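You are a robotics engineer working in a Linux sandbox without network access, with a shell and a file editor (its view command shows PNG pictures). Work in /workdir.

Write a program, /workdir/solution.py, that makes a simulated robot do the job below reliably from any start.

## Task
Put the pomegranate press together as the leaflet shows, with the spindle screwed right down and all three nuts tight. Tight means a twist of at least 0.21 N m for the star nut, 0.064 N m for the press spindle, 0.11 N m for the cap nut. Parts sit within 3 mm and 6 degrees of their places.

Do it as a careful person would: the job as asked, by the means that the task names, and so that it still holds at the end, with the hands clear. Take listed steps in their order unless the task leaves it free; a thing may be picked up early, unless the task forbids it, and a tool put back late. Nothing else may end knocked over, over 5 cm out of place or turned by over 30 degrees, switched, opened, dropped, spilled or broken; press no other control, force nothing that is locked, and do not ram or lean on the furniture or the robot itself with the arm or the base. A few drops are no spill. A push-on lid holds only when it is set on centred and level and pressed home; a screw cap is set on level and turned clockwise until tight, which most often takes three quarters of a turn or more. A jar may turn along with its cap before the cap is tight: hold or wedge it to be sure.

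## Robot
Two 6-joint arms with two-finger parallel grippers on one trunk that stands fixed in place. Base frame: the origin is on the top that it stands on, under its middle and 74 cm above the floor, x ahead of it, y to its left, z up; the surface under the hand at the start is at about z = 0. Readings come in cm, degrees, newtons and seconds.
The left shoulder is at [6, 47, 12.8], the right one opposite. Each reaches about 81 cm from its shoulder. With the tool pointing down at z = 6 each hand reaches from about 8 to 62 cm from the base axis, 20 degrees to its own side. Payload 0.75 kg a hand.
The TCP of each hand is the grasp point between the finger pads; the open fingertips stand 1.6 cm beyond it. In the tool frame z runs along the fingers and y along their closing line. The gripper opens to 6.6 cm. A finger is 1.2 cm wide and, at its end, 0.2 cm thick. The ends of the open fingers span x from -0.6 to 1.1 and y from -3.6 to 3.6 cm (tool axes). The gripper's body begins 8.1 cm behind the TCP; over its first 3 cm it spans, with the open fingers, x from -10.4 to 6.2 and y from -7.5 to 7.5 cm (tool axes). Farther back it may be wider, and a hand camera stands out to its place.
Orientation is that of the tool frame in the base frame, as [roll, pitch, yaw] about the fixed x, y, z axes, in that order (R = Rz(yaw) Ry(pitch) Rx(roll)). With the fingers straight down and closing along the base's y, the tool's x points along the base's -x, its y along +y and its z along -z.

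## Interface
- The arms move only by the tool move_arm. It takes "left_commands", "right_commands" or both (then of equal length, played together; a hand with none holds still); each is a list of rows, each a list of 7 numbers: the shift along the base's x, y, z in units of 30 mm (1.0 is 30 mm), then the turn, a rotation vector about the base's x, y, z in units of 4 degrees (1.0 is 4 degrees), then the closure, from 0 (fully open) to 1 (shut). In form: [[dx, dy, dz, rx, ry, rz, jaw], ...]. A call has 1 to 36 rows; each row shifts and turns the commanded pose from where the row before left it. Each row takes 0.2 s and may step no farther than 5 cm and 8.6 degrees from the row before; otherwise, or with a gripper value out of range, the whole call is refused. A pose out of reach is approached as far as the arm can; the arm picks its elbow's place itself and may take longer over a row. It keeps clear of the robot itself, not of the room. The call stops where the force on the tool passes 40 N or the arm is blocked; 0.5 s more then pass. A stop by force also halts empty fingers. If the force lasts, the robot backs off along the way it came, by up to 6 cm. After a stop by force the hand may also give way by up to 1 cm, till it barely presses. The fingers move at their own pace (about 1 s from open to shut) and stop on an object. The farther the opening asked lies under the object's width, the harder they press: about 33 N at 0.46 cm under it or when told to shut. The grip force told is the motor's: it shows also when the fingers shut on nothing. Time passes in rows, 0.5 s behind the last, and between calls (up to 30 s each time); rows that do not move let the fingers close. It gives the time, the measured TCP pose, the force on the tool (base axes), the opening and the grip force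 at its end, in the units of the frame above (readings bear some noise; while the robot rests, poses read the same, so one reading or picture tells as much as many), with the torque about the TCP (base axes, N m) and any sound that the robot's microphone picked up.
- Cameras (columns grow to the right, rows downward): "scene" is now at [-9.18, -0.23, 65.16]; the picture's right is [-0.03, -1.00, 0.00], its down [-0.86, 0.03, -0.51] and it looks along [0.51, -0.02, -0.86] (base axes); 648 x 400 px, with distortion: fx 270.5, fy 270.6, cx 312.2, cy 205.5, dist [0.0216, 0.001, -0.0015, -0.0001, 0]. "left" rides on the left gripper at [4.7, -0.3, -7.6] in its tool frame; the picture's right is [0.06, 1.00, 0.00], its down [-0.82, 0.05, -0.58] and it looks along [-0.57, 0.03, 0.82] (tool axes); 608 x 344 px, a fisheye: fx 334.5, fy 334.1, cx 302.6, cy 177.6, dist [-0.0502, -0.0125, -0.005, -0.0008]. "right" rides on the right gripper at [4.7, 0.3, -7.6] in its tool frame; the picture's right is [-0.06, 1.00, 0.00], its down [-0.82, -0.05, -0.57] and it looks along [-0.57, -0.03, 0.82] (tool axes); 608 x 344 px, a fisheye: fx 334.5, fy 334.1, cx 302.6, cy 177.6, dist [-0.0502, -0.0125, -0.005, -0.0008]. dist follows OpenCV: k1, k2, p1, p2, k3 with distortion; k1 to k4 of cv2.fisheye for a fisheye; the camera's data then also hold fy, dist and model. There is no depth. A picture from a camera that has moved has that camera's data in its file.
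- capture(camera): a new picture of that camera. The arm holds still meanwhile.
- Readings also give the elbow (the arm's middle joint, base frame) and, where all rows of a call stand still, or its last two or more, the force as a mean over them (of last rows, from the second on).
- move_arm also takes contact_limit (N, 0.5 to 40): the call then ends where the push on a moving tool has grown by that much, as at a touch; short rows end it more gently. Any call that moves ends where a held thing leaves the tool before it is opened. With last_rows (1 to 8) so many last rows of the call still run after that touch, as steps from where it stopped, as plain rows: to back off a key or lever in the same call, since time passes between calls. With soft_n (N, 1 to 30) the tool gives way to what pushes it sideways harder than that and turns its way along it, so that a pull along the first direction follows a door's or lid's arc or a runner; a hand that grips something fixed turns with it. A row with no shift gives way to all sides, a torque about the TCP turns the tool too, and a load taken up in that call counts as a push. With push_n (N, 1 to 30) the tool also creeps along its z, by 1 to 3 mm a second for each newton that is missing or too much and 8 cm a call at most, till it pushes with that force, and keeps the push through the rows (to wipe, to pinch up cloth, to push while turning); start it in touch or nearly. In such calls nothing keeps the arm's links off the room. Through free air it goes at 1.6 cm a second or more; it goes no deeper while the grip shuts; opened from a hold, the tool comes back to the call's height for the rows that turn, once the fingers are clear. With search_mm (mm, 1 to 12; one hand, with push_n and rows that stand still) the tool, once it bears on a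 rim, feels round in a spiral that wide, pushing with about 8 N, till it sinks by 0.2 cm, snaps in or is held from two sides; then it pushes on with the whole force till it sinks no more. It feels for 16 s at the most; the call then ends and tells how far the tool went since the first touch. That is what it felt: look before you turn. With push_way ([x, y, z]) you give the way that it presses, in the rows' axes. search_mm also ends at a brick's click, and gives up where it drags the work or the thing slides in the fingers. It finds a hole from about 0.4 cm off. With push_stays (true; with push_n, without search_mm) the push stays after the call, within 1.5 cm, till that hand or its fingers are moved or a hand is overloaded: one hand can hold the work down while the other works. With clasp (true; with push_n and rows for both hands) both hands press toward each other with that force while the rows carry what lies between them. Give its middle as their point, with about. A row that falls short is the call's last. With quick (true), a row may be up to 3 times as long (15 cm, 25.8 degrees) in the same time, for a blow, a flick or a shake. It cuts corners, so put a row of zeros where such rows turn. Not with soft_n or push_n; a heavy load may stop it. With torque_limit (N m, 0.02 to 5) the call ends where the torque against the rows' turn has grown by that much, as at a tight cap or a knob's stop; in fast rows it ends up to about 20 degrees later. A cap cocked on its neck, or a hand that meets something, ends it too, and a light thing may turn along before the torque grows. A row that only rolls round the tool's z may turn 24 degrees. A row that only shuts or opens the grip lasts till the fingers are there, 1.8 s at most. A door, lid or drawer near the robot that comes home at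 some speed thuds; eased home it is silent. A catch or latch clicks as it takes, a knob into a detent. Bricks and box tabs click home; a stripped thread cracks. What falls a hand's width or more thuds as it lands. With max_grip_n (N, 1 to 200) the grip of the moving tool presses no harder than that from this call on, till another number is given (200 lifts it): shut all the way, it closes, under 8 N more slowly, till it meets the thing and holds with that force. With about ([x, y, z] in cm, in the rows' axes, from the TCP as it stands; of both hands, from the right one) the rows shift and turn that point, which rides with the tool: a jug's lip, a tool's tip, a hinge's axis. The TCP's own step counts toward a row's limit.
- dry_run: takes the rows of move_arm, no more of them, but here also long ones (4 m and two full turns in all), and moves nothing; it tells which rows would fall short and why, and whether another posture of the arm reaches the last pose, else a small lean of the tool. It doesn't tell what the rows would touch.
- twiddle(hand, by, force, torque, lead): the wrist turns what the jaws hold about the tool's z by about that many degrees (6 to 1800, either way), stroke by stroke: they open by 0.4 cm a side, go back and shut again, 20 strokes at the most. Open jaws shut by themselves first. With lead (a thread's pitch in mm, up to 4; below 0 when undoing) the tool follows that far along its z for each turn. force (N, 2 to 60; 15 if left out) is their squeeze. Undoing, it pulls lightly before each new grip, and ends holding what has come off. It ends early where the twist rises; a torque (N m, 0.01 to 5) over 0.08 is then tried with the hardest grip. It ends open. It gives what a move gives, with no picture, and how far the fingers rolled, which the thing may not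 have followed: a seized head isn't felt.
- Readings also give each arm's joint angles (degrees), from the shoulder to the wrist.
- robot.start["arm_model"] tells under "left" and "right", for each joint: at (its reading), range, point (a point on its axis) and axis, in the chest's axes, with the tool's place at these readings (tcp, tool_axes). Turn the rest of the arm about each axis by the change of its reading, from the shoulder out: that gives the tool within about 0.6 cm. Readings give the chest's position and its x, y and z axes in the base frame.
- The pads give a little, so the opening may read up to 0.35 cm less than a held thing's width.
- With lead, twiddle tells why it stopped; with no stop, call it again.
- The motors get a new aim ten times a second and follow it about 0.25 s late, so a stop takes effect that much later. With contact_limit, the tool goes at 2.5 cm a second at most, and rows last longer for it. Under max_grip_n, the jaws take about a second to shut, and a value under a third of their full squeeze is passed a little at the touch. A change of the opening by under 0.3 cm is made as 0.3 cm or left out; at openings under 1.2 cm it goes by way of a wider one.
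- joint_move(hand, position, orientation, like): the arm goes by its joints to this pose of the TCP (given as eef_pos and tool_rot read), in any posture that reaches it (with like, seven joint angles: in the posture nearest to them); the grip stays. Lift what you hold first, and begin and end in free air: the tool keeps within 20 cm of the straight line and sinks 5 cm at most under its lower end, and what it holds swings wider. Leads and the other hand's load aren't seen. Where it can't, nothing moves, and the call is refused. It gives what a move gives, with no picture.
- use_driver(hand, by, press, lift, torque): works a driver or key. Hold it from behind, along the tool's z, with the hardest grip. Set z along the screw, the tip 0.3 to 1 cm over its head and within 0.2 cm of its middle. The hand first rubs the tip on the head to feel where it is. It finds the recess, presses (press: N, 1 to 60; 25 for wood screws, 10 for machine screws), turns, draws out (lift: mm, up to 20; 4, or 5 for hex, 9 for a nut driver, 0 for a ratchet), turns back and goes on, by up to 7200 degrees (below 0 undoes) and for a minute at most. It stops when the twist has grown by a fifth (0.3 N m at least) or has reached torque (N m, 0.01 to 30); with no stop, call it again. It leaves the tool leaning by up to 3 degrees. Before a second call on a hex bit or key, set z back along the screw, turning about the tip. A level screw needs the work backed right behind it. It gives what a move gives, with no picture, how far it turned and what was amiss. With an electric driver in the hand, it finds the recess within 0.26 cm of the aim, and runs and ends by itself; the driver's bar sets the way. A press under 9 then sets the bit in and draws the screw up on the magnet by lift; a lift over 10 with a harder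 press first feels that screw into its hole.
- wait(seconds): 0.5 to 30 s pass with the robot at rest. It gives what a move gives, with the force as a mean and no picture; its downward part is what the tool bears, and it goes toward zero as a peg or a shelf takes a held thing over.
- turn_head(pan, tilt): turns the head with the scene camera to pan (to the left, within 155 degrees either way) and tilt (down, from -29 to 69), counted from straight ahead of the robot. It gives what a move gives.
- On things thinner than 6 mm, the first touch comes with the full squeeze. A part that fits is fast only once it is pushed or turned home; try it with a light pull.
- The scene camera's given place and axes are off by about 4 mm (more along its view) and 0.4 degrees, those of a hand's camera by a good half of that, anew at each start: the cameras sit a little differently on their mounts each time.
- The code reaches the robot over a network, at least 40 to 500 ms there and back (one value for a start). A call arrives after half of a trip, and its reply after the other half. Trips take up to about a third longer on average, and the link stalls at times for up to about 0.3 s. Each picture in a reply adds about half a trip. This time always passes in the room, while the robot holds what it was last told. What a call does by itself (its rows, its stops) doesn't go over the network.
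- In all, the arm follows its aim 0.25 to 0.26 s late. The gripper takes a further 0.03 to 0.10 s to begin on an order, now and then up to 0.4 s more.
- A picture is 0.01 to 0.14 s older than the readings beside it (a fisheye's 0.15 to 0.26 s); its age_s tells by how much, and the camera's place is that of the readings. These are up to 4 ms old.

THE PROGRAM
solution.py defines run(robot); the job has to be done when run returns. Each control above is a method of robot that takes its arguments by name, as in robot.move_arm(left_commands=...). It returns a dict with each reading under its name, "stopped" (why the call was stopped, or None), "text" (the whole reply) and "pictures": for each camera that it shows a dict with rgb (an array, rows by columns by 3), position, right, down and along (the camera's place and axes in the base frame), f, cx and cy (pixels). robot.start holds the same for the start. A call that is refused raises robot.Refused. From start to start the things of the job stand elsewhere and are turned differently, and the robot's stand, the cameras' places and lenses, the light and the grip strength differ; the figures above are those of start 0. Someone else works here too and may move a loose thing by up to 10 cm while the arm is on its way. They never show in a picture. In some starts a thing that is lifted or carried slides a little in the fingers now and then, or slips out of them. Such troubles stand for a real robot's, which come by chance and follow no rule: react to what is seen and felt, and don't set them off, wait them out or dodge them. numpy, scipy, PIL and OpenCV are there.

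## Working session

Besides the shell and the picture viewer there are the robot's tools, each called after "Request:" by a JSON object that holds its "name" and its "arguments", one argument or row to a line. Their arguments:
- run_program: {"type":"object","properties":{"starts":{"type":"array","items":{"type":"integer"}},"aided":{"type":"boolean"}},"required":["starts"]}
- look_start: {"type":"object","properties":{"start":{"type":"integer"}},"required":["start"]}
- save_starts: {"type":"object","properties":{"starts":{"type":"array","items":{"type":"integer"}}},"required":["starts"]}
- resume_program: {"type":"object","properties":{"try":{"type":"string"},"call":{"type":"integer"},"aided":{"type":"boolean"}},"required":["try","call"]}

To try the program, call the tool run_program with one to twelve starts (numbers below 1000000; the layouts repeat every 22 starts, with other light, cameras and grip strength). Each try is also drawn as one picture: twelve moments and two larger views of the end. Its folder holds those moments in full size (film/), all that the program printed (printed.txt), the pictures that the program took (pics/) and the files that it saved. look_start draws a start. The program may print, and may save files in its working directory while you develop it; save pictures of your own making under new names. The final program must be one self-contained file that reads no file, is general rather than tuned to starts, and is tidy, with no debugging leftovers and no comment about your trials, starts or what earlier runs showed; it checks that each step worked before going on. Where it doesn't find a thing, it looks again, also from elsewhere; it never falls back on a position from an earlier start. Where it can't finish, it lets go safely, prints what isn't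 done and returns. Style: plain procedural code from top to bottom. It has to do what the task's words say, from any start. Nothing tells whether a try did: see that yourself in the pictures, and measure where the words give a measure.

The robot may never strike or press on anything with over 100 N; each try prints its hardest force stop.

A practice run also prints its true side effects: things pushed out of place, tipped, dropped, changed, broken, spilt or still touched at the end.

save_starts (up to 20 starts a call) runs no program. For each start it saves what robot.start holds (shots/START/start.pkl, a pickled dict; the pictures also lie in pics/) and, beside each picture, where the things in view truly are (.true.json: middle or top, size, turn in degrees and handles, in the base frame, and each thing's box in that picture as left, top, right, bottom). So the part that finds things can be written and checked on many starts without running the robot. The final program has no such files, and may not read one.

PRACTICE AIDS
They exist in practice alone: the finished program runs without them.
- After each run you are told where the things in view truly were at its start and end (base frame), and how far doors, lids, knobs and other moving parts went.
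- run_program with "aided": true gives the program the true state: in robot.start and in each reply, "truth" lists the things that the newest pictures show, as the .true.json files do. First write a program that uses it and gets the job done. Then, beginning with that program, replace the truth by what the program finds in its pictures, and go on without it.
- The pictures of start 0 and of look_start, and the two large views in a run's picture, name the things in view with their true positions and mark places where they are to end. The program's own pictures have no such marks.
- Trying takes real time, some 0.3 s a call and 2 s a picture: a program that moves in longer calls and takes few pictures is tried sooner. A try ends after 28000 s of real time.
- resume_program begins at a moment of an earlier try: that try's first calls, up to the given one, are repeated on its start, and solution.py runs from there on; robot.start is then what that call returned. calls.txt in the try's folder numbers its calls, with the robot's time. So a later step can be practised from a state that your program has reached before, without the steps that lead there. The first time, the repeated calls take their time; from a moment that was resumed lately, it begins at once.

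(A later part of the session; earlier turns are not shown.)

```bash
    """width: across the fingers; pinch: the point between the pads that does the gripping; grips: (x, y, z, azimuth) on
    the part; seats: its places on the holder; entry: the height at which it meets its guide; turn: its symmetry;
    slack: how far over its seat it may be let go; torque: the twist that a screwed part is given."""
    return Record(width=width, pinch=np.array(pinch, float), grips=grips, seats=seats, entry=entry, turn=turn, force=force,
                  opening=min(width + opening, FULL_GAP), leans=leans, lift=lift, slack=slack, holder=holder, torque=torque)


def on_rods(z):
    return [(x, 0, z) for x in RODS]


PAN_RIM = [(*xy, 1.2, bearing(xy) + side) for xy in circle(4.56, 12)[[1, 2, 3, 4, 5, 7, 11]] for side in (-90, 90)]
SLANTS = (-45, 45, -35, 35, -55, 55, 65, -65)
PARTS = {
    "cup": part(4.72, (0.3, 0, 0.5), [(0, 0, 2.9, 0)], [(*CUP_RING, 1.4)], 1.7, force=12),
    "catcher": part(5.42, (0.3, 0, 0.7), [(0, 0, 1.9, 0)], [(*CUP_RING, 3.65)], 5.4, force=12),
    "pan": part(0.24, (0.4, 0, 1.05), PAN_RIM, [(0, 0, 6.2)], ROD_TOP, turn=360, leans=(0, 10, -10, 20)),
    "disc": part(5.44, (0.4, 0, 1.25), [(0, 0, 0.65, 0)], [(0, 0, 6.62)], 7.5, force=20, leans=(0, 8, -8)),
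    "basket": part(0.23, (0.3, 0, 0.5), [(0, 2.95, 4.6, 0), (0, -2.95, 4.6, 0)], [(0, 0, 6.62)], 7.85),
    "plunger": part(1.6, (0.3, 0, 0.5), [(0, 0, 5.0, 0)], [(0, 0, 7.82)], 12.15, force=20),
    "tube": part(1.6, (0.3, 0, 0.5), [(0, 0, 5.2, 0), (0, 0, 7.5, 0)], on_rods(6.62), ROD_TOP, lift=3.5),
    "bar": part(3.18, (0.3, 0, 0.7), [(x, 0, 1.3, 0) for x in (0, -3, 3)], [(0, 0, 15.72)], ROD_TOP, turn=180),
    "washer": part(1.6, (0.45, 0, 1.3), [(0, 0, 0.1, 0)], on_rods(17.5), ROD_TOP, opening=1.2, slack=0.5),
    "star": part(3.0, (0, 0, 0.9), [(0, 0, 1.05, 90)], on_rods(17.68), ROD_TOP, turn=60, force=20, leans=(0,), torque=0.32),
    "spindle": part(2.6, (0, 0, 0.7), [(0, 0, 5.0, 0)], [(0, 0, 13.7)], 17.5, leans=(0,), lift=3.5, torque=0.14),
    "grip": part(5.36, (0.3, 0, 1.25), [(0, 0, 0.65, 0)], [(0, 0, 19.5)], 21.9, turn=30, force=20, leans=(0, 10, 20)),
    "cap": part(2.2, (0.05, 0, 1.15), [(0, 0, 0.75, 0)], [(0, 0, 20.7)], 21.9, leans=(0,), torque=0.2),
    "lying spindle": part(2.6, (0.3, 0, 0.95), [(0, 0, 4.8, 0)], RACK_PLACES["spindle"], 3.0, turn=180, opening=1.4,
                          leans=SLANTS, lift=2.5, slack=0.3, holder="rack"),
    "lying tube": part(1.6, (0.3, 0, 1.15), [(0, 0, 5.2, 0)], on_rods(6.62), ROD_TOP, turn=180, leans=SLANTS, lift=2.5),
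}
HOVER = 1.8


def set_goal(job, thing):
    """Chooses how the part is to be held and where it goes next, by how it stands now."""
    name = ("lying " if tilt_of(world(thing)) > 45 else "") + thing.kind
    thing.spec = PARTS[name]
    thing.holder, thing.seat = job.things[thing.spec.holder], thing.spec.seats[thing.number % len(thing.spec.seats)]
    thing.depth = thing.spec.entry - thing.seat[2]


# ---------------------------------------------------------------- taking parts up


def grasp_pose(spec, grip, lean):
    """The tool's pose in the part's axes."""
    return tool_pose(grip[:3], grip[3], lean) @ pose(-spec.pinch)


def ease(arm, room, poses):
    """How comfortable a set of tool poses is: below zero if one of them is blocked or out of reach."""
    angles = [motor_angles(arm, T) for T in poses]
    if not all(within_limits(q, 1.5) for q in angles):
        return -9.0
    slack = min(np.minimum(q - JOINT_LOW, JOINT_HIGH - q).min() for q in angles)
    gap = min(clearance(room, T) for T in poses)
    return gap - 0.3 if gap < 0.3 else min(gap, 1.5) + min(slack, 15) / 15 + 0.5 - max(abs(q[3]) for q in angles) / 180


def best_of(choices):
    return max(choices, key=lambda choice: choice[0], default=(-9, None))


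def pick_choices(job, arm, thing, grasp, place=None):
    """The tool's poses that take the part with this grasp, where it is or at another place."""
    room = surroundings(job, arm, [thing], thing.spec.opening, load=False)
    poses = [(world(thing) if place is None else place) @ spin(turn) @ grasp for turn in range(0, 360, thing.spec.turn)]
    return [(ease(arm, room, [T, raised(T, 3), raised(T, 6)]), T) for T in poses if T[2, 2] < -0.3]


def seat_choices(job, arm, thing, grasp):
    """The tool's poses that have the part on its seat with this grasp."""
    ignore = [other for other in with_parts(job, thing.holder) if other.kind == "pan"] + [thing]
    room = surroundings(job, arm, ignore, thing.spec.opening, load=False)
    heights = np.linspace(1, thing.depth + HOVER, 4)
    turns = range(0, 360, thing.spec.turn if is_keyed(thing) else 15)
    poses = [thing.holder.T @ pose(thing.seat) @ spin(turn) @ grasp for turn in turns]
    return [(ease(arm, room, [raised(T, h) for h in heights]), T) for T in poses]


def is_keyed(thing):
    return thing.kind in ("pan", "bar")


def choose_grasp(job, arm, thing, place=None):
    """The tool's pose that takes the part so that it can be put on its seat."""
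    spec, choices = thing.spec, []
    for rank, lean in enumerate(spec.leans):
        for order, grip in enumerate(spec.grips):
            grasp = grasp_pose(spec, grip, lean)
            score, T = best_of(pick_choices(job, arm, thing, grasp, place))
            if score > 0:
                score = min(score, best_of(seat_choices(job, arm, thing, grasp))[0])
                choices.append((score * 0.9 ** rank * 0.99 ** order, T))
        if best_of(choices)[0] > 3 * 0.9 ** (rank + 1):
            break
    return best_of(choices)


def neighbours(job, thing):
    centre = world(thing)[:3, 3]
    return [other for other in job.things.values() if other is not thing and other.seen
            and norm(world(other)[:3, 3] - centre) < 25]


def measure_loose(job, arm, thing, radius, turns=(0,)):
    """Fits a loose part to a new picture; it counts as lost if it isn't there."""
    view, others = hand_view(job, arm), neighbours(job, thing)
    match, T = match_on_table(view, thing, thing.T, others, radius, turns)
    colour = colour_match(view, thing.kind, T, others, job.edge)
    print('  look', round(match, 2), round(colour, 2), (T - thing.T)[:3, 3], round(wrap(yaw_of(T) - yaw_of(thing.T))))  #DBG
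    if match < 0.22 or match * colour < 0.05:
        thing.seen, thing.racked = False, False
        raise Trouble(f"the {thing.name} is not where it was seen")
    thing.T = T


def look_closely(job, arm, thing, T):
    """Measures the part from a pose like the one that is to take it."""
    set_gap(job, arm, FULL_GAP)
    size = np.ptp(apply(thing.T, thing.shape.corners), axis=0).max()
    look = T @ nod(max(0, 125 - tilt_of(T @ arm.mount)))
    look = shifted(look, middle_of(thing.shape, thing.T) - apply(look @ arm.mount, (0, -1.5, 13 + 0.5 * size)))
    room = surroundings(job, arm)
    while clearance(room, look, 2) < 2 and look[2, 3] < 25:
        look = raised(look, 1) if within_limits(motor_angles(arm, raised(look, 1)), 1) else shifted(look, unit(SHOULDER[arm.side] - look[:3, 3]) + UP * 0.5)
    travel(job, arm, look)
    round_part = thing.kind in ROUND and tilt_of(thing.T) < 20
    measure_loose(job, arm, thing, 2.0, (0,) if round_part else ANY_TURN.get(thing.kind, (-10, -5, 0, 5, 10)))


def take(job, arm, thing, T):
    """Looks at the part, grips it with the tool at about this pose, and lifts it."""
    spec, grasp = thing.spec, inv(thing.T) @ T
    look_closely(job, arm, thing, T)
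    score, T = best_of([(score - 0.02 * norm(rotvec(other @ inv(T))), other)
                        for score, other in pick_choices(job, arm, thing, grasp) if score > -0.1])
    if T is None:
        raise Trouble(f"the {thing.name} can't be taken that way")
    grasp, before = inv(thing.T) @ T, thing.T
    set_gap(job, arm, spec.opening)
    top = apply(thing.T, thing.shape.corners)[:, 2].max()
    above = raised(T, max(top + 2.6 - T[2, 3], 2))
    approach(job, arm, above)
    settle(job, arm, above, tolerance=0.2)
    measure_loose(job, arm, thing, 0.8)
    T = raised(thing.T @ grasp, (before - thing.T)[2, 3] / 2)
    slide(job, arm, T, 0.5)
    settle(job, arm, T, spec.pinch, 0.12)
    measure_loose(job, arm, thing, 0.4)
    print('  at grasp', (inv(hand_pose(arm)) @ thing.T - inv(grasp))[:3, 3], miss(arm, T))  #DBG
    pinch(job, arm, thing, grasp)
    rise(job, arm, spec.lift)


def pinch(job, arm, thing, grasp):
    """Shuts the fingers, which draws the part into the middle between them."""
    spec = thing.spec
    held = inv(hand_pose(arm)) @ world(thing)
    held[1, 3] -= apply(held @ grasp, spec.pinch)[1]
    set_gap(job, arm, 0, spec.force)
    print('  gap', arm.gap, job.reply[arm.side + '_finger_force'])  #DBG
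    if not max(spec.width - 0.45, 0.1) < arm.gap < spec.width + 0.45:
        set_gap(job, arm, spec.opening)
        raise Trouble(f"the fingers did not close on the {thing.name}")
    thing.parent, thing.racked = frame(pose(spec.pinch), parent=arm.hand), False
    thing.T = pose(-spec.pinch) @ held
    arm.load, arm.load_gap = thing, arm.gap
E
cat > src/k_put.py <<'E'
from j_take import *
# ---------------------------------------------------------------- putting parts on


def measure_held(job, arm, view, radius):
    hold = arm.load.parent
    hold.prior, hold.sigma = hold.T, np.array([0.2, 0.1, 0.2, 1.5, 3, 3])
    match = search(view, hold, [arm.load], [], radius)
    hold.sigma = np.zeros(6)
    return match


def measure_holder(job, arm, view, holder, radius):
    holder.prior = holder.T = flat(*holder.T[:2, 3], 0, yaw_of(holder.T))
    holder.sigma = np.array([radius, radius, 0.12, 0.25, 0.25, 2 * radius])
    match = search(view, holder, with_parts(job, holder), [arm.load] if arm.load else [], radius)
    holder.sigma = np.zeros(6)
    return match


def turn_on_seat(thing):
    turn = yaw_of(inv(thing.holder.T) @ world(thing))
    return round(turn / thing.spec.turn) * thing.spec.turn if is_keyed(thing) else turn


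def lined_up(arm):
    """The tool's pose that has the held part on its seat, with the least turn from how it is now."""
    thing = arm.load
    return thing.holder.T @ flat(*thing.seat, turn_on_seat(thing)) @ inv(in_hand(arm))


def height_over(arm, T):
    """How far the held part is above the place that it has with the tool at T."""
    return -miss(arm, T, in_hand(arm)[:3, 3])[2]


def let_go(job, arm):
    thing = arm.load
    relax(job, arm)
    thing.T, thing.parent, arm.load = flat(*thing.seat, turn_on_seat(thing)), thing.holder, None
    set_gap(job, arm, thing.spec.opening - 0.8)


def wiggle(job, arm, start, end, radius, twist=0.0):
    """Goes from one pose to another while the wrist swings the held part round in a rosette."""
    point, t = in_hand(arm)[:3, 3], np.linspace(0, 1, 32)
    swing = radius * np.sin(np.pi * t) ** 0.7
    offsets = np.c_[swing * np.cos(7.5 * np.pi * t), swing * np.sin(7.5 * np.pi * t), twist * np.sin(4 * np.pi * t)]
    first, last = motor_angles(arm, start), motor_angles(arm, end)
    if first is None or last is None or abs(first[5] - last[5]) > 90:
        raise Trouble("a part's place is out of reach")
    J = np.array([-miss(arm, true_pose(arm, last), point, last + 0.1 * np.eye(6)[j])[[0, 1, 5]] for j in (3, 4, 5)]).T / 0.1
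    path = np.linspace(first, last, 32)
    path[:, 3:] += np.clip(np.linalg.solve(J, offsets.T).T, -20, 20)
    follow(job, arm, list(path), free=False)


def lower(job, arm, T, height, twist):
    """Takes the held part down to a height over its place, feeling round where it catches. False if it stays caught."""
    for radius in (0, 0.2, 0.35, 0.55):
        if radius:
            wiggle(job, arm, raised(T, height + 0.1), raised(T, height - 0.1), radius, twist * radius / 0.2)
        else:
            slide(job, arm, raised(T, height), 0.4, free=False)
        print('   down', round(height, 2), radius, round(height_over(arm, T), 2), miss(arm, T, in_hand(arm)[:3, 3])[:2], job.reply[arm.side + '_force'])  #DBG
        if height_over(arm, T) < height + 0.45:
            return True
    return False


def carry_over(job, arm, wrist=None):
    """Brings the held part over its seat, if asked with the wrist's roll near some angle."""
    thing = arm.load
    choices = [(score - (0 if wrist is None else abs(motor_angles(arm, T)[5] - wrist) / 60), T)
               for score, T in seat_choices(job, arm, thing, inv(in_hand(arm))) if score > -0.2]
    room = surroundings(job, arm)
    for _, T in sorted(choices, key=lambda choice: -choice[0])[:6]:
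        if plan(arm, room, raised(T, thing.depth + HOVER), 0.9):
            return travel(job, arm, raised(T, thing.depth + HOVER))
    raise Trouble(f"the {thing.name} can't be brought to its place")


def line_up(job, arm):
    """Brings the held part just over its guide. Gives the tool's pose with the part on its seat."""
    thing = arm.load
    for radius, height in ((0.7, 0.6), (0.25, 0.3)):
        view = hand_view(job, arm)
        held, holder = measure_held(job, arm, view, radius), measure_holder(job, arm, view, thing.holder, radius)
        print('  line up', round(held, 2), round(holder, 2), as_six(thing.parent.T), miss(arm, lined_up(arm), in_hand(arm)[:3, 3]))  #DBG
        if min(held, holder) < 0.15:
            raise Trouble(f"the {thing.name} or its place is not seen as it should be")
        T = lined_up(arm)
        if height > 0.5:
            slide(job, arm, raised(T, thing.depth + height), 0.5)
        else:
            debug_truth(job, arm)  #DBG
            settle(job, arm, raised(T, thing.depth + height), in_hand(arm)[:3, 3])
    return T


def enter(job, arm, down_to):
    """Threads the held part onto its guide and lowers it to this height over its seat. Gives the seated pose."""
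    thing = arm.load
    twist = 1.2 if is_keyed(thing) else 0.0
    for _ in range(3):
        T = line_up(job, arm)
        wiggle(job, arm, raised(T, thing.depth + 0.3), raised(T, max(thing.depth - 0.5, -0.2)), 0.12, twist)
        print('   wiggled', round(height_over(arm, T) - thing.depth, 2))  #DBG
        stages = [*np.arange(thing.depth - 0.9, down_to + 0.5, -1.6), down_to - 0.3]
        if all(lower(job, arm, T, height, twist) for height in stages):
            return T
        rise(job, arm, thing.depth + HOVER - height_over(arm, T))
    raise Trouble(f"the {thing.name} does not go into its place")


def measure_seated(job, arm, thing, view, turns=(0,)):
    """Fits the holder and a part on it to a picture. Gives the match and how far the part is off its seat."""
    thing.parent = None
    measure_holder(job, arm, view, thing.holder, 0.4)
    turn = 0 if thing.kind in ROUND else 10
    thing.parent, thing.prior, thing.sigma = thing.holder, thing.T, np.array([0.1, 0.1, 0.4, 1, 1, turn])
    match = search(view, thing, [thing], neighbours(job, thing), 0.5, turns)
    thing.sigma = np.zeros(6)
    return match, thing.T[:3, 3] - thing.seat


def check_seated(job, arm, thing):
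    seated = thing.T
    match, off = measure_seated(job, arm, thing, hand_view(job, arm), ANY_TURN.get(thing.kind, (0,)))
    print('  seated', round(match, 2), off, round(tilt_of(thing.T), 1), truly(job, thing))  #DBG
    thing.T = flat(*thing.seat, yaw_of(seated if is_keyed(thing) else thing.T))


def put_on(job, arm):
    thing = arm.load
    carry_over(job, arm)
    enter(job, arm, thing.spec.slack)
    let_go(job, arm)
    rise(job, arm, 3)
    check_seated(job, arm, thing)


def key_on(job, arm):
    """Lowers the grip onto the spindle's square and turns it there till it drops over it."""
    thing = arm.load
    carry_over(job, arm, wrist=-60)
    T = enter(job, arm, 1.35)
    for _ in range(14):
        if height_over(arm, T) < 0.85:
            break
        turned_on = T @ in_hand(arm) @ spin(-12) @ inv(in_hand(arm))
        wiggle(job, arm, raised(T, 0.8), raised(turned_on, 0.7), 0.12)
        T = turned_on
        print('   keying', round(height_over(arm, T), 2), round(miss(arm, T)[5], 1), job.reply[arm.side + '_ft_torque'][2])  #DBG
    T = lined_up(arm)
    if not lower(job, arm, T, -0.3, 1.5):
        raise Trouble("the grip does not go over the square")
    let_go(job, arm)
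    rise(job, arm, 3)
    check_seated(job, arm, thing)


# ---------------------------------------------------------------- screwing

STROKE = 150.0


def twist_of(job, arm):
    """The torque against screwing in."""
    return -float(np.dot(job.reply[arm.side + "_ft_torque"], hand_pose(arm)[:3, 2]))


def bear_down(job, arm, depth):
    follow(job, arm, [motor_angles(arm, raised(hand_pose(arm), -depth))], free=False)


def regrip(job, arm, thing, grasp):
    """Opens the fingers, turns them back and centres them on the part. Gives its height over its seat."""
    set_gap(job, arm, thing.spec.width + 1.1)
    relax(job, arm)
    roll(job, arm, -60 * int((arm.q[5] + STROKE + 10) / 60))
    match, off = measure_seated(job, arm, thing, hand_view(job, arm), ANY_TURN.get(thing.kind, (0,)))
    print('   regrip', round(match, 2), off, truly(job, thing))  #DBG
    thing.T = flat(*thing.seat[:2], thing.seat[2] + off[2], yaw_of(thing.T))
    T = world(thing) @ spin(yaw_of(inv(world(thing)) @ hand_pose(arm) @ inv(grasp))) @ grasp
    settle(job, arm, T, thing.spec.pinch, 0.1)
    return off[2]


def tighten(job, arm, torque):
    """Turns on in small steps, bearing down so that the base stays put. True once the torque is reached."""
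    set_gap(job, arm, 0)
    bear_down(job, arm, 0.8)
    log = []  #DBG
    while arm.q[5] < STROKE + 10 and twist_of(job, arm) < torque:
        roll(job, arm, 3)
        log.append((round(arm.q[5], 1), round(twist_of(job, arm), 2)))  #DBG
    print('   tighten', np.array(log).T, job.reply[arm.side + '_force'], job.reply.get('sound'))  #DBG
    return twist_of(job, arm) >= torque


def screw_on(job, arm):
    thing, spec = arm.load, arm.load.spec
    carry_over(job, arm, wrist=-STROKE + 15)
    T = line_up(job, arm)
    wiggle(job, arm, raised(T, thing.depth + 0.3), raised(T, thing.depth - 0.6), 0.12)
    print('   wiggled', round(height_over(arm, T) - thing.depth, 2))  #DBG
    wiggle(job, arm, raised(T, thing.depth - 0.8), raised(T, thing.depth - 1.1), 0.2)
    print('   wiggled', round(height_over(arm, T) - thing.depth, 2))  #DBG
    roll(job, arm, STROKE - arm.q[5], 12)
    height = height_over(arm, T)
    print('   first stroke', round(height - thing.depth, 2), twist_of(job, arm), job.reply[arm.side + '_force'])  #DBG
    if height > thing.depth - 0.2:
        raise Trouble(f"the {thing.name} does not take the thread")
    thing.T, thing.parent, arm.load = flat(*thing.seat[:2], thing.seat[2] + height, turn_on_seat(thing)), thing.holder, None
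    grasp = grasp_pose(spec, spec.grips[0], 0)
    near_end = False
    for _ in range(40):
        regrip(job, arm, thing, grasp)
        if not near_end:
            set_gap(job, arm, 0, 12)
            bear_down(job, arm, 0.3)
            near_end = not roll(job, arm, STROKE - arm.q[5], torque_limit=0.08)
            print('   stroke', round(arm.q[5]), arm.gap, twist_of(job, arm), job.reply[arm.side + '_force'], job.reply['stopped'])  #DBG
        if near_end and tighten(job, arm, spec.torque):
            break
        near_end = near_end and twist_of(job, arm) > 0.08
    else:
        raise Trouble(f"the {thing.name} does not get tight")
    relax(job, arm)
    set_gap(job, arm, spec.opening)
    rise(job, arm, 3)
    check_seated(job, arm, thing)
E
cat > src/l_move.py <<'E'
from k_put import *
# ---------------------------------------------------------------- moving things on the table


def free_places(job, things, places, margin):
    """Those of the places (moves of the things) that keep this far from all else, with the room that is left."""
    others = [other for other in job.things.values() if other.seen and not any(other is thing for thing in things)
              and not any(other is arm.load for arm in job.arms.values())]
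    posts = np.array(ROBOT_POSTS + job.clutter + [post for other in others for post in posts_of(other)])
    own = np.array([post for thing in things for post in posts_of(thing)])
    found = []
    for move in places:
        xy = apply(move, own[:, :3] * (1, 1, 0))[:, :2]
        gap = (norm(xy[:, None] - posts[:, :2]) - posts[:, 2] - own[:, 2:3]).min()
        gap = min(gap, (xy[:, 1] - own[:, 2]).min() - job.edge)
        if gap > margin:
            found.append((gap, move))
    return found


def table_places(job, thing, arms):
    """Free places on the table for the part, those that suit these arms best first."""
    rest = LOOKS[thing.kind].rest if "lying " + thing.kind in PARTS and thing.spec is not PARTS[thing.kind] else np.eye(4)
    model = frame(rest, shape=thing.shape)
    turns = range(0, 360, 30) if thing.spec.turn > 90 else (0,)
    moves = [flat(x, y, 0, turn) for x in np.arange(10, 46, 1.5) for y in np.arange(-48, 19, 1.5) for turn in turns]
    strain = lambda T: max(abs(norm((T[:3, 3] - SHOULDER[arm.side])[:2]) - 36) - 3 * (arm.side == "left") for arm in arms)
    thing.seen = False
    places = free_places(job, [model], [move for move in moves if strain(move) < 22], 1.5)
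    thing.seen = True
    places = [move @ rest for gap, move in sorted(places, key=lambda place: strain(place[1]) - 2.5 * min(place[0], 4))]
    return places[:12] + places[12:300:7]


def put_choice(job, arm, thing, grasp, place):
    """The best way to stand the part at a place with this grasp: (ease, the part's pose)."""
    room = surroundings(job, arm, [thing], thing.spec.opening, load=False)
    poses = [place @ spin(turn) for turn in range(0, 360, 30 if thing.spec.turn < 90 else 360)]
    return best_of([(ease(arm, room, [raised(T @ grasp, h) for h in (0, 3, 7)]), T) for T in poses])


def choose_handover(job, giver, thing):
    """A pose for the giver to take the part, and a place on the table from which the right arm can put it on."""
    spec, taker = thing.spec, job.arms["right"]
    leans = spec.leans if tilt_of(thing.T) < 45 else (90, -90, 70, -70, 50, -50)
    picks = [(*best_of(pick_choices(job, giver, thing, grasp_pose(spec, grip, lean))), rank)
             for rank, lean in enumerate(leans) for grip in spec.grips]
    picks = sorted([(score * 0.9 ** rank, T) for score, T, rank in picks if score > 0], key=lambda pick: -pick[0])[:12]
    choices = []
    for place in table_places(job, thing, [giver, taker]) if picks else []:
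        ways = [(min(score, put), T, there) for score, T in picks
                for put, there in [put_choice(job, giver, thing, inv(thing.T) @ T, place)]]
        score, T, there = best_of(ways)
        if score > 0:
            choices.append((min(score, choose_grasp(job, taker, thing, there)[0]), (T, there)))
            if choices[-1][0] > 1.7:
                break
    return best_of(choices)


def set_down(job, arm, place):
    """Stands the held part on the table at this pose and lets go of it."""
    thing = arm.load
    travel(job, arm, raised(place @ inv(in_hand(arm)), 4))
    measure_held(job, arm, hand_view(job, arm), 0.6)
    goal = place @ inv(in_hand(arm))
    settle(job, arm, raised(goal, 1.2), tolerance=0.3)
    slide(job, arm, raised(goal, -0.35), 0.3, free=False)
    relax(job, arm)
    thing.T, thing.parent, arm.load = shifted(place, (world(thing) - place)[:3, 3] * (1, 1, 0)), None, None
    set_gap(job, arm, thing.spec.opening)
    rise(job, arm, 3)


def base_strain(T):
    """By how much a base at T is too far off for the right arm to screw its parts on."""
    away = norm(apply(T, [(RODS[0], 0, 0), (RODS[1], 0, 0), (0, 0, 0)])[:, :2] - SHOULDER["right"][:2])
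    return (away - (51.5, 51.5, 48.5)).max()


def choose_drag(job, arm):
    """A pose for the tool on a rod, and a move that brings the base within easy reach."""
    base = job.things["base"]
    centre, spec = pose(base.T[:3, 3]), PARTS["tube"]
    moves = [centre @ flat(x, y, 0, turn) @ inv(centre) for x, y, _ in lattice((-10, 4), (-10, 4), (0, 0), 1) for turn in range(-20, 21, 10)]
    moves = [move for move in moves if base_strain(move @ base.T) < -0.7]
    cost = lambda move: norm(apply(move, base.T[:3, 3]) - base.T[:3, 3]) + abs(yaw_of(move)) / 4
    moves = sorted(free_places(job, with_parts(job, base), moves, 0.0), key=lambda place: cost(place[1]) - 2 * min(place[0], 2.5))
    room, far = surroundings(job, arm, gap=2.6), surroundings(job, arm, with_parts(job, base), 2.6)
    rod = min(RODS, key=lambda x: norm(apply(base.T, (x, 0, 0)) - SHOULDER[arm.side]))
    for _, move in moves[:5]:
        poses = [(base.T @ grasp_pose(spec, (rod, 0, z, azimuth), lean), z)
                 for z, lean in ((9.5, 35), (9.5, -35), (11, 20), (13, 0)) for azimuth in range(0, 360, 15)]
        pull = unit(apply(move, apply(base.T, (rod, 0, 0))) - apply(base.T, (rod, 0, 0)))
        choices = [(min(ease(arm, room, [raised(T, h) for h in (0, 4, 22 - z)]), ease(arm, far, [move @ T])), T, z) for T, z in poses]
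        _, T = best_of([(score + abs(T[:3, 1] @ pull) - 0.2 * z, T) for score, T, z in choices if score > 0])
        if T is not None:
            return T, move
    raise Trouble("the base can't be brought within reach")


def draw_base_near(job, arm):
    """Slides the base by one of its rods where it stands too far off."""
    base = job.things["base"]
    for _ in range(3):
        if base_strain(base.T) < 0:
            return
        T, move = choose_drag(job, arm)
        grasp = inv(base.T) @ T
        set_gap(job, arm, 2.6)
        travel(job, arm, raised(T, 22 - T[2, 3]))
        measure_holder(job, arm, hand_view(job, arm), base, 0.7)
        T = base.T @ grasp
        slide(job, arm, T, 0.6)
        settle(job, arm, T, tolerance=0.15)
        set_gap(job, arm, 0)
        slide(job, arm, move @ T, 0.2)
        set_gap(job, arm, 2.6)
        base.T = hand_pose(arm) @ inv(grasp)
        rise(job, arm, 22 - T[2, 3])
        print('  dragged', as_six(move @ T @ inv(grasp))[[0, 1, 5]], end=' ')  #DBG
        match = follow_base(job, hand_view(job, arm), 2.5, range(-20, 21, 4))
        print(round(match, 2), as_six(base.T)[[0, 1, 5]], base_strain(base.T))  #DBG
        if match < 0.25:
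            raise Trouble("the base is not where it was drawn")
E
cat > src/m_run.py <<'E'
from l_move import *
# ---------------------------------------------------------------- the job

STEPS = ["cup", "catcher", "pan", "disc", "basket", "plunger", "tube 1", "tube 2", "bar", "washer 1", "washer 2",
         "star 1", "star 2", "spindle", "grip", "cap"]


def new_thing(name):
    kind = name.split()[0]
    thing = frame(flat(WALL, 0), shape=SHAPES[kind])
    vars(thing).update(name=name, kind=kind, number=int(name.endswith("2")), seen=False, racked=kind in ("tube", "washer"),
                       not_at=[], done=False)
    return thing


def new_job(robot):
    return Record(robot=robot, reply=robot.start, arms={side: new_arm(robot.start, side) for side in SHOULDER},
                  things={name: new_thing(name) for name in ["base", "leaflet", "rack"] + STEPS},
                  clutter=[(35, 0, 70, ROD_TOP)], head_shift=np.zeros(3), edge=0.0)


def look_round(job):
    """Takes both arms out of the way and finds what is on the table."""
    for arm in job.arms.values():
        park(job, arm)
    for pan in (-30, 20, 0):
        if pan == 0 or not all(job.things[kind].seen for kind in LARGE):
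            view = head_view(job, pan)
            survey(job, view)
    print('  survey', job.scores, [name for name, thing in job.things.items() if not thing.seen])  #DBG
    return view


def get_ready(job):
    """Finds everything, and calibrates the right arm and the head's camera on the base."""
    base, right = job.things["base"], job.arms["right"]
    for arm in job.arms.values():
        if not arm.aim_known:
            regain_aim(job, arm)
        park(job, arm)
    view = head_view(job)
    survey(job, view)
    if not all(job.things[kind].seen for kind in ("base", "leaflet", "rack")):
        view = look_round(job)
    if not base.seen:
        raise Trouble("the base is not to be seen")
    print('  survey', job.scores, [name for name, thing in job.things.items() if not thing.seen])  #DBG
    calibrate_mount(job, right)
    before = base.T
    calibrate_arm(job, right, base, 7)
    shift = (base.T - before)[:3, 3] * (1, 1, 0)
    if norm(shift) < 2.5:
        job.head_shift += shift
        for other in [view.camera] + [thing for thing in job.things.values() if thing is not base and thing.seen]:
            other.T = shifted(other.T, shift)
    sweep(job, [job.things[name] for name in STEPS], 5)
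    map_clutter(job, view)


def find(job, thing):
    """Looks for a part that has not been seen yet, or was not where it had been."""
    if thing.kind != "spindle":
        look_round(job)
    sweep(job, [thing], 20)
    if not thing.seen:
        thing.not_at.clear()
        raise Trouble(f"the {thing.name} is not to be found")
    look_round(job)


def fetch(job, thing):
    """Gets the part into the right hand, if need be by way of a better place on the table."""
    right, left = job.arms["right"], job.arms["left"]
    if not thing.seen:
        find(job, thing)
    set_goal(job, thing)
    score, T = choose_grasp(job, right, thing)
    print('  grasp', round(score, 2))  #DBG
    if score < 0.6:
        park(job, right)
        giver = left if thing.T[1, 3] > -10 else right
        if not giver.calibrated:
            calibrate_mount(job, giver)
            calibrate_arm(job, giver, thing, 5)
        better, way = choose_handover(job, giver, thing)
        print('  handover', giver.side, round(better, 2), way and way[1][:2, 3])  #DBG
        if better > max(score, 0):
            take(job, giver, thing, way[0])
            set_down(job, giver, way[1])
            park(job, left)
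            score, T = choose_grasp(job, right, thing)
    if score <= 0:
        raise Trouble(f"the {thing.name} can't be taken")
    take(job, right, thing, T)


def fit_part(job, thing):
    arm = job.arms["right"]
    if thing.name == "tube 1":
        draw_base_near(job, arm)
    fetch(job, thing)
    if thing.holder is not job.things["base"]:
        put_on(job, arm)
        thing.T, thing.parent = world(thing), None
        mark(job, 'stood')  #DBG
        fetch(job, thing)
    if thing.spec.torque:
        screw_on(job, arm)
    elif thing.kind == "grip":
        key_on(job, arm)
    else:
        put_on(job, arm)
    thing.done = True


def free_hands(job):
    """Stands whatever is still held on the table, and takes the hands away."""
    for arm in job.arms.values():
        if arm.load is not None:
            rise(job, arm, 3)
            for place in table_places(job, arm.load, [arm]):
                score, place = put_choice(job, arm, arm.load, inv(in_hand(arm)), place)
                if score > 1:
                    set_down(job, arm, place)
                    break
        elif arm.jaw == 1:
            set_gap(job, arm, min(arm.gap + 1.2, FULL_GAP))
        park(job, arm)


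def keep_trying(job, step, *arguments):
    """Does a step, and after trouble begins it afresh. False if it does not work."""
    for attempt in range(6):
        try:
            if attempt:
                free_hands(job)
                look_round(job)
            step(job, *arguments)
            return True
        except Trouble as trouble:
            print(f"Trouble: {trouble}.")
    return False


def run(robot):
    job = new_job(robot)
    if keep_trying(job, get_ready):
        mark(job, 'ready')  #DBG
        for name in STEPS:
            if not keep_trying(job, fit_part, job.things[name]):
                break
            mark(job, name)  #DBG
    keep_trying(job, free_hands)
    left_over = [name for name in STEPS if not job.things[name].done]
    print("Not fitted: " + ", ".join(left_over) + "." if left_over else "The press is put together.")
E
cat src/x_tail.py | head -0; cat > src/x_tail.py <<'E'
import pickle, os, sys, time, numpy as np
np.set_printoptions(precision=2,suppress=True,linewidth=250)
NAMES={'press base':'base','juice cup':'cup','seed catcher':'catcher','juice pan':'pan','drain disc':'disc','press basket':'basket','press plunger':'plunger','spacer tube':'tube','crossbar':'bar','washer':'washer','star nut':'star','press spindle':'spindle','hand grip':'grip','cap nut':'cap'}
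def truth_pose(o):
    k=NAMES[o['name']]; c=np.array(o['centre']); T=flat(*c,o['yaw'])@pose(R=rot((o['tilt'],0,0)))
    return T@pose((0,{'base':3.4,'pan':1.58}.get(k,0),-o['size'][2]/2))
def truth_things(truth):
    out={}
    for o in truth or []:
        if o['name'] in NAMES:
            k=NAMES[o['name']]; n=k
            if k in('tube','washer','star'): n=k+(' 2' if k+' 1' in out else ' 1')
            out[n]=truth_pose(o)
    return out
class Spy:
    "records calls and pictures"
    def __init__(s,robot): s.r=robot; s.start=robot.start; s.Refused=robot.Refused; s.log=[]; s.n=0; s.last=robot.start; s.truth=robot.start.get('truth'); s.known=truth_things(s.truth); s.job=None; os.makedirs('shots',exist_ok=True)
    def __getattr__(s,name):
        def call(**kw):
            r=getattr(s.r,name)(**kw)
            if 'time' in r and 'left_eef_pos' in r: s.last=r
            for c,p in (r.get('pictures') or {}).items():
                s.truth=r.get('truth'); s.known.update(truth_things(s.truth)); p=dict(p); p['rgb']=cv2.imencode('.jpg',p['rgb'],[1,97,cv2.IMWRITE_JPEG_SAMPLING_FACTOR,0x111111])[1]
                pickle.dump(dict(cam=c,pic=p,truth=r.get('truth'),call=len(s.log)+1,job=frozen(s.job),state={k:v for k,v in s.last.items() if k not in('pictures','text','truth')}),open(f'shots/{s.n:03d}.pkl','wb')); s.n+=1; SHOT[0]=s.n-1
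            s.log.append((name,kw,{k:v for k,v in r.items() if k not in('pictures','truth')}))
            extra=[l for l in r.get('text','').split('\n') if any(w in l for w in ('sound','heard','thud','crack','click'))] if name!='capture' else []
            if (r.get('stopped') and 'torque_limit' not in kw) or extra: print('  !!',len(s.log),name,r.get('stopped'),extra)
            return r
        return call
    def save(s,**extra): pickle.dump(dict(log=s.log,**extra),open('data.pkl','wb'))
SHOT=[0]
def frozen(job):
    if job is None: return None
    r,rep=job.robot,job.reply; job.robot=None; job.reply={k:v for k,v in rep.items() if k not in('pictures','truth')}
    for t in job.things.values(): t.shape=None
    b=pickle.dumps(job); job.robot,job.reply=r,rep
    for t in job.things.values(): t.shape=SHAPES[t.kind]
    return b
def thaw(b,robot=None):
    job=pickle.loads(b); job.robot=robot
    for t in job.things.values():
        t.shape=SHAPES[t.kind]
        if hasattr(t,'spec'): t.spec=PARTS[('lying ' if t.spec.leans[0]==SLANTS[0] else '')+t.kind]
    if robot is not None: robot.job=job
    return job
def mark(job,name):
    open(f'state_{name}.pkl','wb').write(frozen(job)); print(f'== {name} call {len(job.robot.log)} shot {SHOT[0]} t={job.reply.get("time")}',flush=True)
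def restore(robot,run,name): return thaw(open(f'/workdir/runs/{run}/state_{name}.pkl','rb').read(),robot)

_search=search
def draw(view,bodies,solids,tag):
    if not view.lens.fisheye: return
    im=cv2.resize((255*(view.rgb[:,:,::-1]/255.)**.75).astype(np.uint8),None,fx=1.5,fy=1.5,interpolation=cv2.INTER_CUBIC) if not hasattr(view,'im') else view.im
    for b in bodies:
        e=visible_edges(view,b,list(bodies)+list(solids))
        if not len(e.index): continue
        find_edges(e,2); w=edge_errors(e,1.0)[2]
        for p,ww in zip(e.pixels,w): cv2.circle(im,tuple(np.round(((p+.5)*1.5-.5)*16).astype(int)),16,(0,255,0) if ww>.15 else (255,0,255),-1,cv2.LINE_AA,4)
    if not hasattr(view,'im'): view.no=SHOT[0]; view.tag=''
    view.im=im; view.tag+=tag+' '; o=im[::-1,::-1].copy(); cv2.putText(o,f'{view.no} {view.tag}',(4,16),0,.6,(0,255,255),1)
    os.makedirs('fits',exist_ok=True); cv2.imwrite(f'fits/{view.no:03d}.jpg',o,[1,85])
def search(view,body,bodies,solids,*a,**k):
    m=_search(view,body,bodies,solids,*a,**k); draw(view,bodies,solids,f"{getattr(bodies[0],'name','')} {m:.2f}"); return m
def nearest_true(job,th):
    T=truth_things(job.robot.truth); B=job.robot.known.get('base'); est=inv(job.things['base'].T)@world(th)
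    c=[inv(B)@P for n,P in T.items() if n.split()[0]==th.kind and B is not None]
    return (min(c,key=lambda P:norm(P[:3,3]-est[:3,3])) if c else None),est
def truly(job,th):
    P,est=nearest_true(job,th); B=job.robot.known.get('base')
    return '' if P is None else f'| true {P[:3,3]} tilt {tilt_of(P):.0f} yaw {yaw_of(P):.0f} base {as_six(B)[[0,1,5]].round(1)}'
def debug_truth(job,arm):
    th=arm.load; P,est=nearest_true(job,th)
    if P is not None:
        mid=(0,0,th.shape.corners[:,2].max()/2)
        print('  est-true (mid)',apply(est,mid)-apply(P,mid),'tilt',round(tilt_of(est),1),round(tilt_of(P),1))
_new_job=new_job; _run=run
def new_job(robot):
    job=_new_job(robot)
    if isinstance(robot,Spy): robot.job=job
    return job
def logged(f,robot):
    "runs f with prints going to log.txt; only a digest is printed"
    import io,contextlib,traceback
    robot=Spy(robot)
    with open('log.txt','w',buffering=1) as out, contextlib.redirect_stdout(out):
        try: f(robot)
        except Exception: print('CRASH',traceback.format_exc()[-900:])
    robot.save(); L=open('log.txt').read().split('\n'); last=[l for l in L if l.startswith('==')][-1:]
    print(last,[l[:70] for l in L if l.startswith(('Trouble','CRASH','Not','The'))][:8])
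def run(robot): logged(_run,robot)
E
cat > rp.py <<'E'
import sys,pickle,glob
exec(open('/workdir/build.py').read().split("if __name__")[0])
exec(body(False)); exec(open('/workdir/src/x_tail.py').read())
def rdir(n): return glob.glob(f'/workdir/runs/{n:03d}_*' if isinstance(n,int) else f'/workdir/runs/{n[0]:03d}_start{n[1]}')[0]
def load(n): return pickle.load(open(rdir(n)+'/data.pkl','rb'))
def state(n,name): return thaw(open(rdir(n)+f'/state_{name}.pkl','rb').read())
def shot(n,i):
    "job (as it was when the picture was taken), view and record of a recorded picture"
    s=pickle.load(open(rdir(n)+f'/shots/{i:03d}.pkl','rb')); p=s['pic']; p['rgb']=cv2.imdecode(p['rgb'],1); job=thaw(s['job'])
    job.robot=Record(capture=lambda camera:{'pictures':{camera:p}},truth=s['truth'],known=truth_things(s['truth']))
    v=make_view(p,frame(shifted(camera_pose(p),job.head_shift))) if s['cam']=='scene' else hand_view(job,job.arms[s['cam']])
    return job,v,s
from mt import mont
E
sed -n '/^def over(/,$p' /dev/stdin < <(cat old/rp_old.py 2>/dev/null) >/dev/null; cat >> rp.py <<'E'
def over(view,bodies,solids=(),sc=1.5,crop=False,tag=''):
    im=cv2.resize((255*(view.rgb[:,:,::-1]/255.)**.75).astype(np.uint8),None,fx=sc,fy=sc,interpolation=cv2.INTER_CUBIC); P=[]
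    for b in bodies:
        e=visible_edges(view,b,list(bodies)+list(solids))
        if not len(e.index): continue
        find_edges(e,2); w=edge_errors(e,1.0)[2]; P.append((e.pixels+.5)*sc-.5)
        for p,ww in zip(P[-1],w): cv2.circle(im,tuple(np.round(p*16).astype(int)),16,(0,255,0) if ww>.15 else (255,0,255),-1,cv2.LINE_AA,4)
    if crop and P:
        P=np.vstack(P); a=np.maximum(P.min(0)-25,0).astype(int); b=(P.max(0)+25).astype(int); im=im[a[1]:b[1],a[0]:b[0]]
    im=im[::-1,::-1].copy() if view.lens.fisheye else im
    cv2.putText(im,str(tag),(4,16),0,.6,(0,255,255),1); return im
def dimfit(sights,P,Sg,reaches=(4,3,2,2,1.5)):
    "bodies with .make(P) are rebuilt; frames with sigma are free"
    keys=list(Sg); P0=dict(P); free=[]
    for view,bodies,_ in sights:
        for f in chain(view.camera)+[g for b in bodies for g in chain(b)]:
            if f.sigma.any() and not any(f is g for g in free): free.append(f)
    allb={id(b):b for _,bs,os_ in sights for b in bs+os_ if hasattr(b,'make')}
    sigma=np.r_[np.maximum(np.concatenate([f.sigma for f in free]),1e-5),[Sg[k] for k in keys]]
    for reach in reaches:
      for tol in reach*np.array([.6,.4]):
        made={}
        for b in allb.values():
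            if b.make not in made: made[b.make]=[b.make(P)]+[b.make({**P,k:P[k]+.01}) for k in keys]
            b.shape=made[b.make][0]
        H=np.diag(sigma**-2.); pull=H@np.r_[np.concatenate([as_six(inv(f.prior)@f.T) for f in free]),[P[k]-P0[k] for k in keys]]
        for view,bodies,others in sights:
            for b in bodies:
                e=visible_edges(view,b,bodies+others)
                if not len(e.index): continue
                find_edges(e,reach); placed,err,w,g=edge_errors(e,tol); J=edge_jacobian(e,placed,g,free); K=np.zeros((len(err),len(keys)))
                if hasattr(b,'make'):
                    T=world(b); eye=apply(inv(T),world(view.camera)[:3,3])
                    for j,sh in enumerate(made[b.make][1:]): K[:,j]=(((edges_seen_from(sh,eye)[0][e.index]-e.points)@T[:3,:3].T)*g).sum(1)/.01
                J=np.c_[J,K]; W=J.T*w/tol**2; H+=W@J; pull+=W@err
        st=np.linalg.solve(H,-pull)
        for i,f in enumerate(free): f.T=f.T@from_six(st[6*i:6*i+6])
        for j,k in enumerate(keys): P[k]+=st[6*len(free)+j]
    sd=np.sqrt(np.diag(np.linalg.inv(H)))[6*len(free):]
    print({k:f'{P[k]:.3f}~{s:.3f}' for k,s in zip(keys,sd)})
search=_search
E
sed -i 's/^rp.search=plain_search//; s/th=job.things; job.robot=None; job.reply=None; pickle.dump(job,open(f.v\/job{k}.pkl.,.wb.))/open(f"v\/job{k}.pkl","wb").write(frozen(job))/' t4.py; sh both.sh t4.py 0 | cut -c1-150
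```

```text
0 err [0.22 0.35] [[49, 10, -1], 'spindle unseen', 'cap?'] 156 -51 {}
1 err [0.19 0.28] [[48, 6, 3], 'spindle unseen', 'cap?'] 153 -53 {}
2 err [0.13 0.18] [[48, -7, 4], 'catcher unseen', 'spindle unseen'] 446 -72 {}
3 err [0.26 0.41] [[54, 6, 2], 'spindle unseen'] 202 -56 {}
4 err [0.25 0.32] [[54, -1, -3], 'spindle unseen'] 222 -56 {}
5 err [0.19 0.33] [[54, 3, -1], 'spindle unseen'] 225 -58 {}
6 err [0.26 0.34] [[50, -5, 0], 'spindle unseen', 'cap?'] 271 -62 {}
7 err [0.09 0.15] [[54, 5, -3], 'spindle unseen', 'cap?'] 202 -57 {'grip': 0.26}
8 err [0.31 0.44] [[48, 13, -1], 'spindle unseen', 'cap?'] 151 -52 {}
9 err [0.23 0.42] [[50, 9, 1], 'spindle unseen'] 212 -57 {'cap': 0.23}
10 err [0.18 0.24] [[55, 5, -2], 'spindle unseen'] 210 -57 {}
85.2953929901123
11 err [0.18 0.28] [[54, 4, 0], 'spindle unseen'] 214 -58 {}
12 err [0.25 0.3 ] [[49, 10, -2], 'spindle unseen', 'cap?'] 141 -52 {}
13 err [0.18 0.26] [[53, 16, -5], 'spindle unseen', 'cap?'] 165 -52 {}
14 err [0.12 0.4 ] [[54, 9, -3], 'star 2 unseen', 'spindle unseen'] 221 -57 {'cup': 0.25}
15 err [0.15 0.29] [[51, 9, 2], 'spindle unseen', 'cap?'] 158 -52 {}
16 err [0.19 0.3 ] [[49, 12, -2], 'spindle unseen', 'cap?'] 136 -51 {}
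17 err [0.11 0.12] [[54, 5, 0], 'spindle unseen', 'cap?'] 211 -57 {}
18 err [0.25 0.27] [[55, 9, -1], 'star 2 unseen', 'spindle unseen', 'cap?'] 161 -52 {}
19 err [0.33 0.41] [[49, 9, -1], 'spindle unseen', 'cap?'] 148 -52 {'cup': 0.26}
20 err [0.25 0.38] [[56, 11, 0], 'spindle unseen', 'cap?'] 132 -52 {}
21 err [0.14 0.3 ] [[49, 4, -5], 'spindle unseen', 'cap?'] 212 -56 {}
82.84987139701843
```

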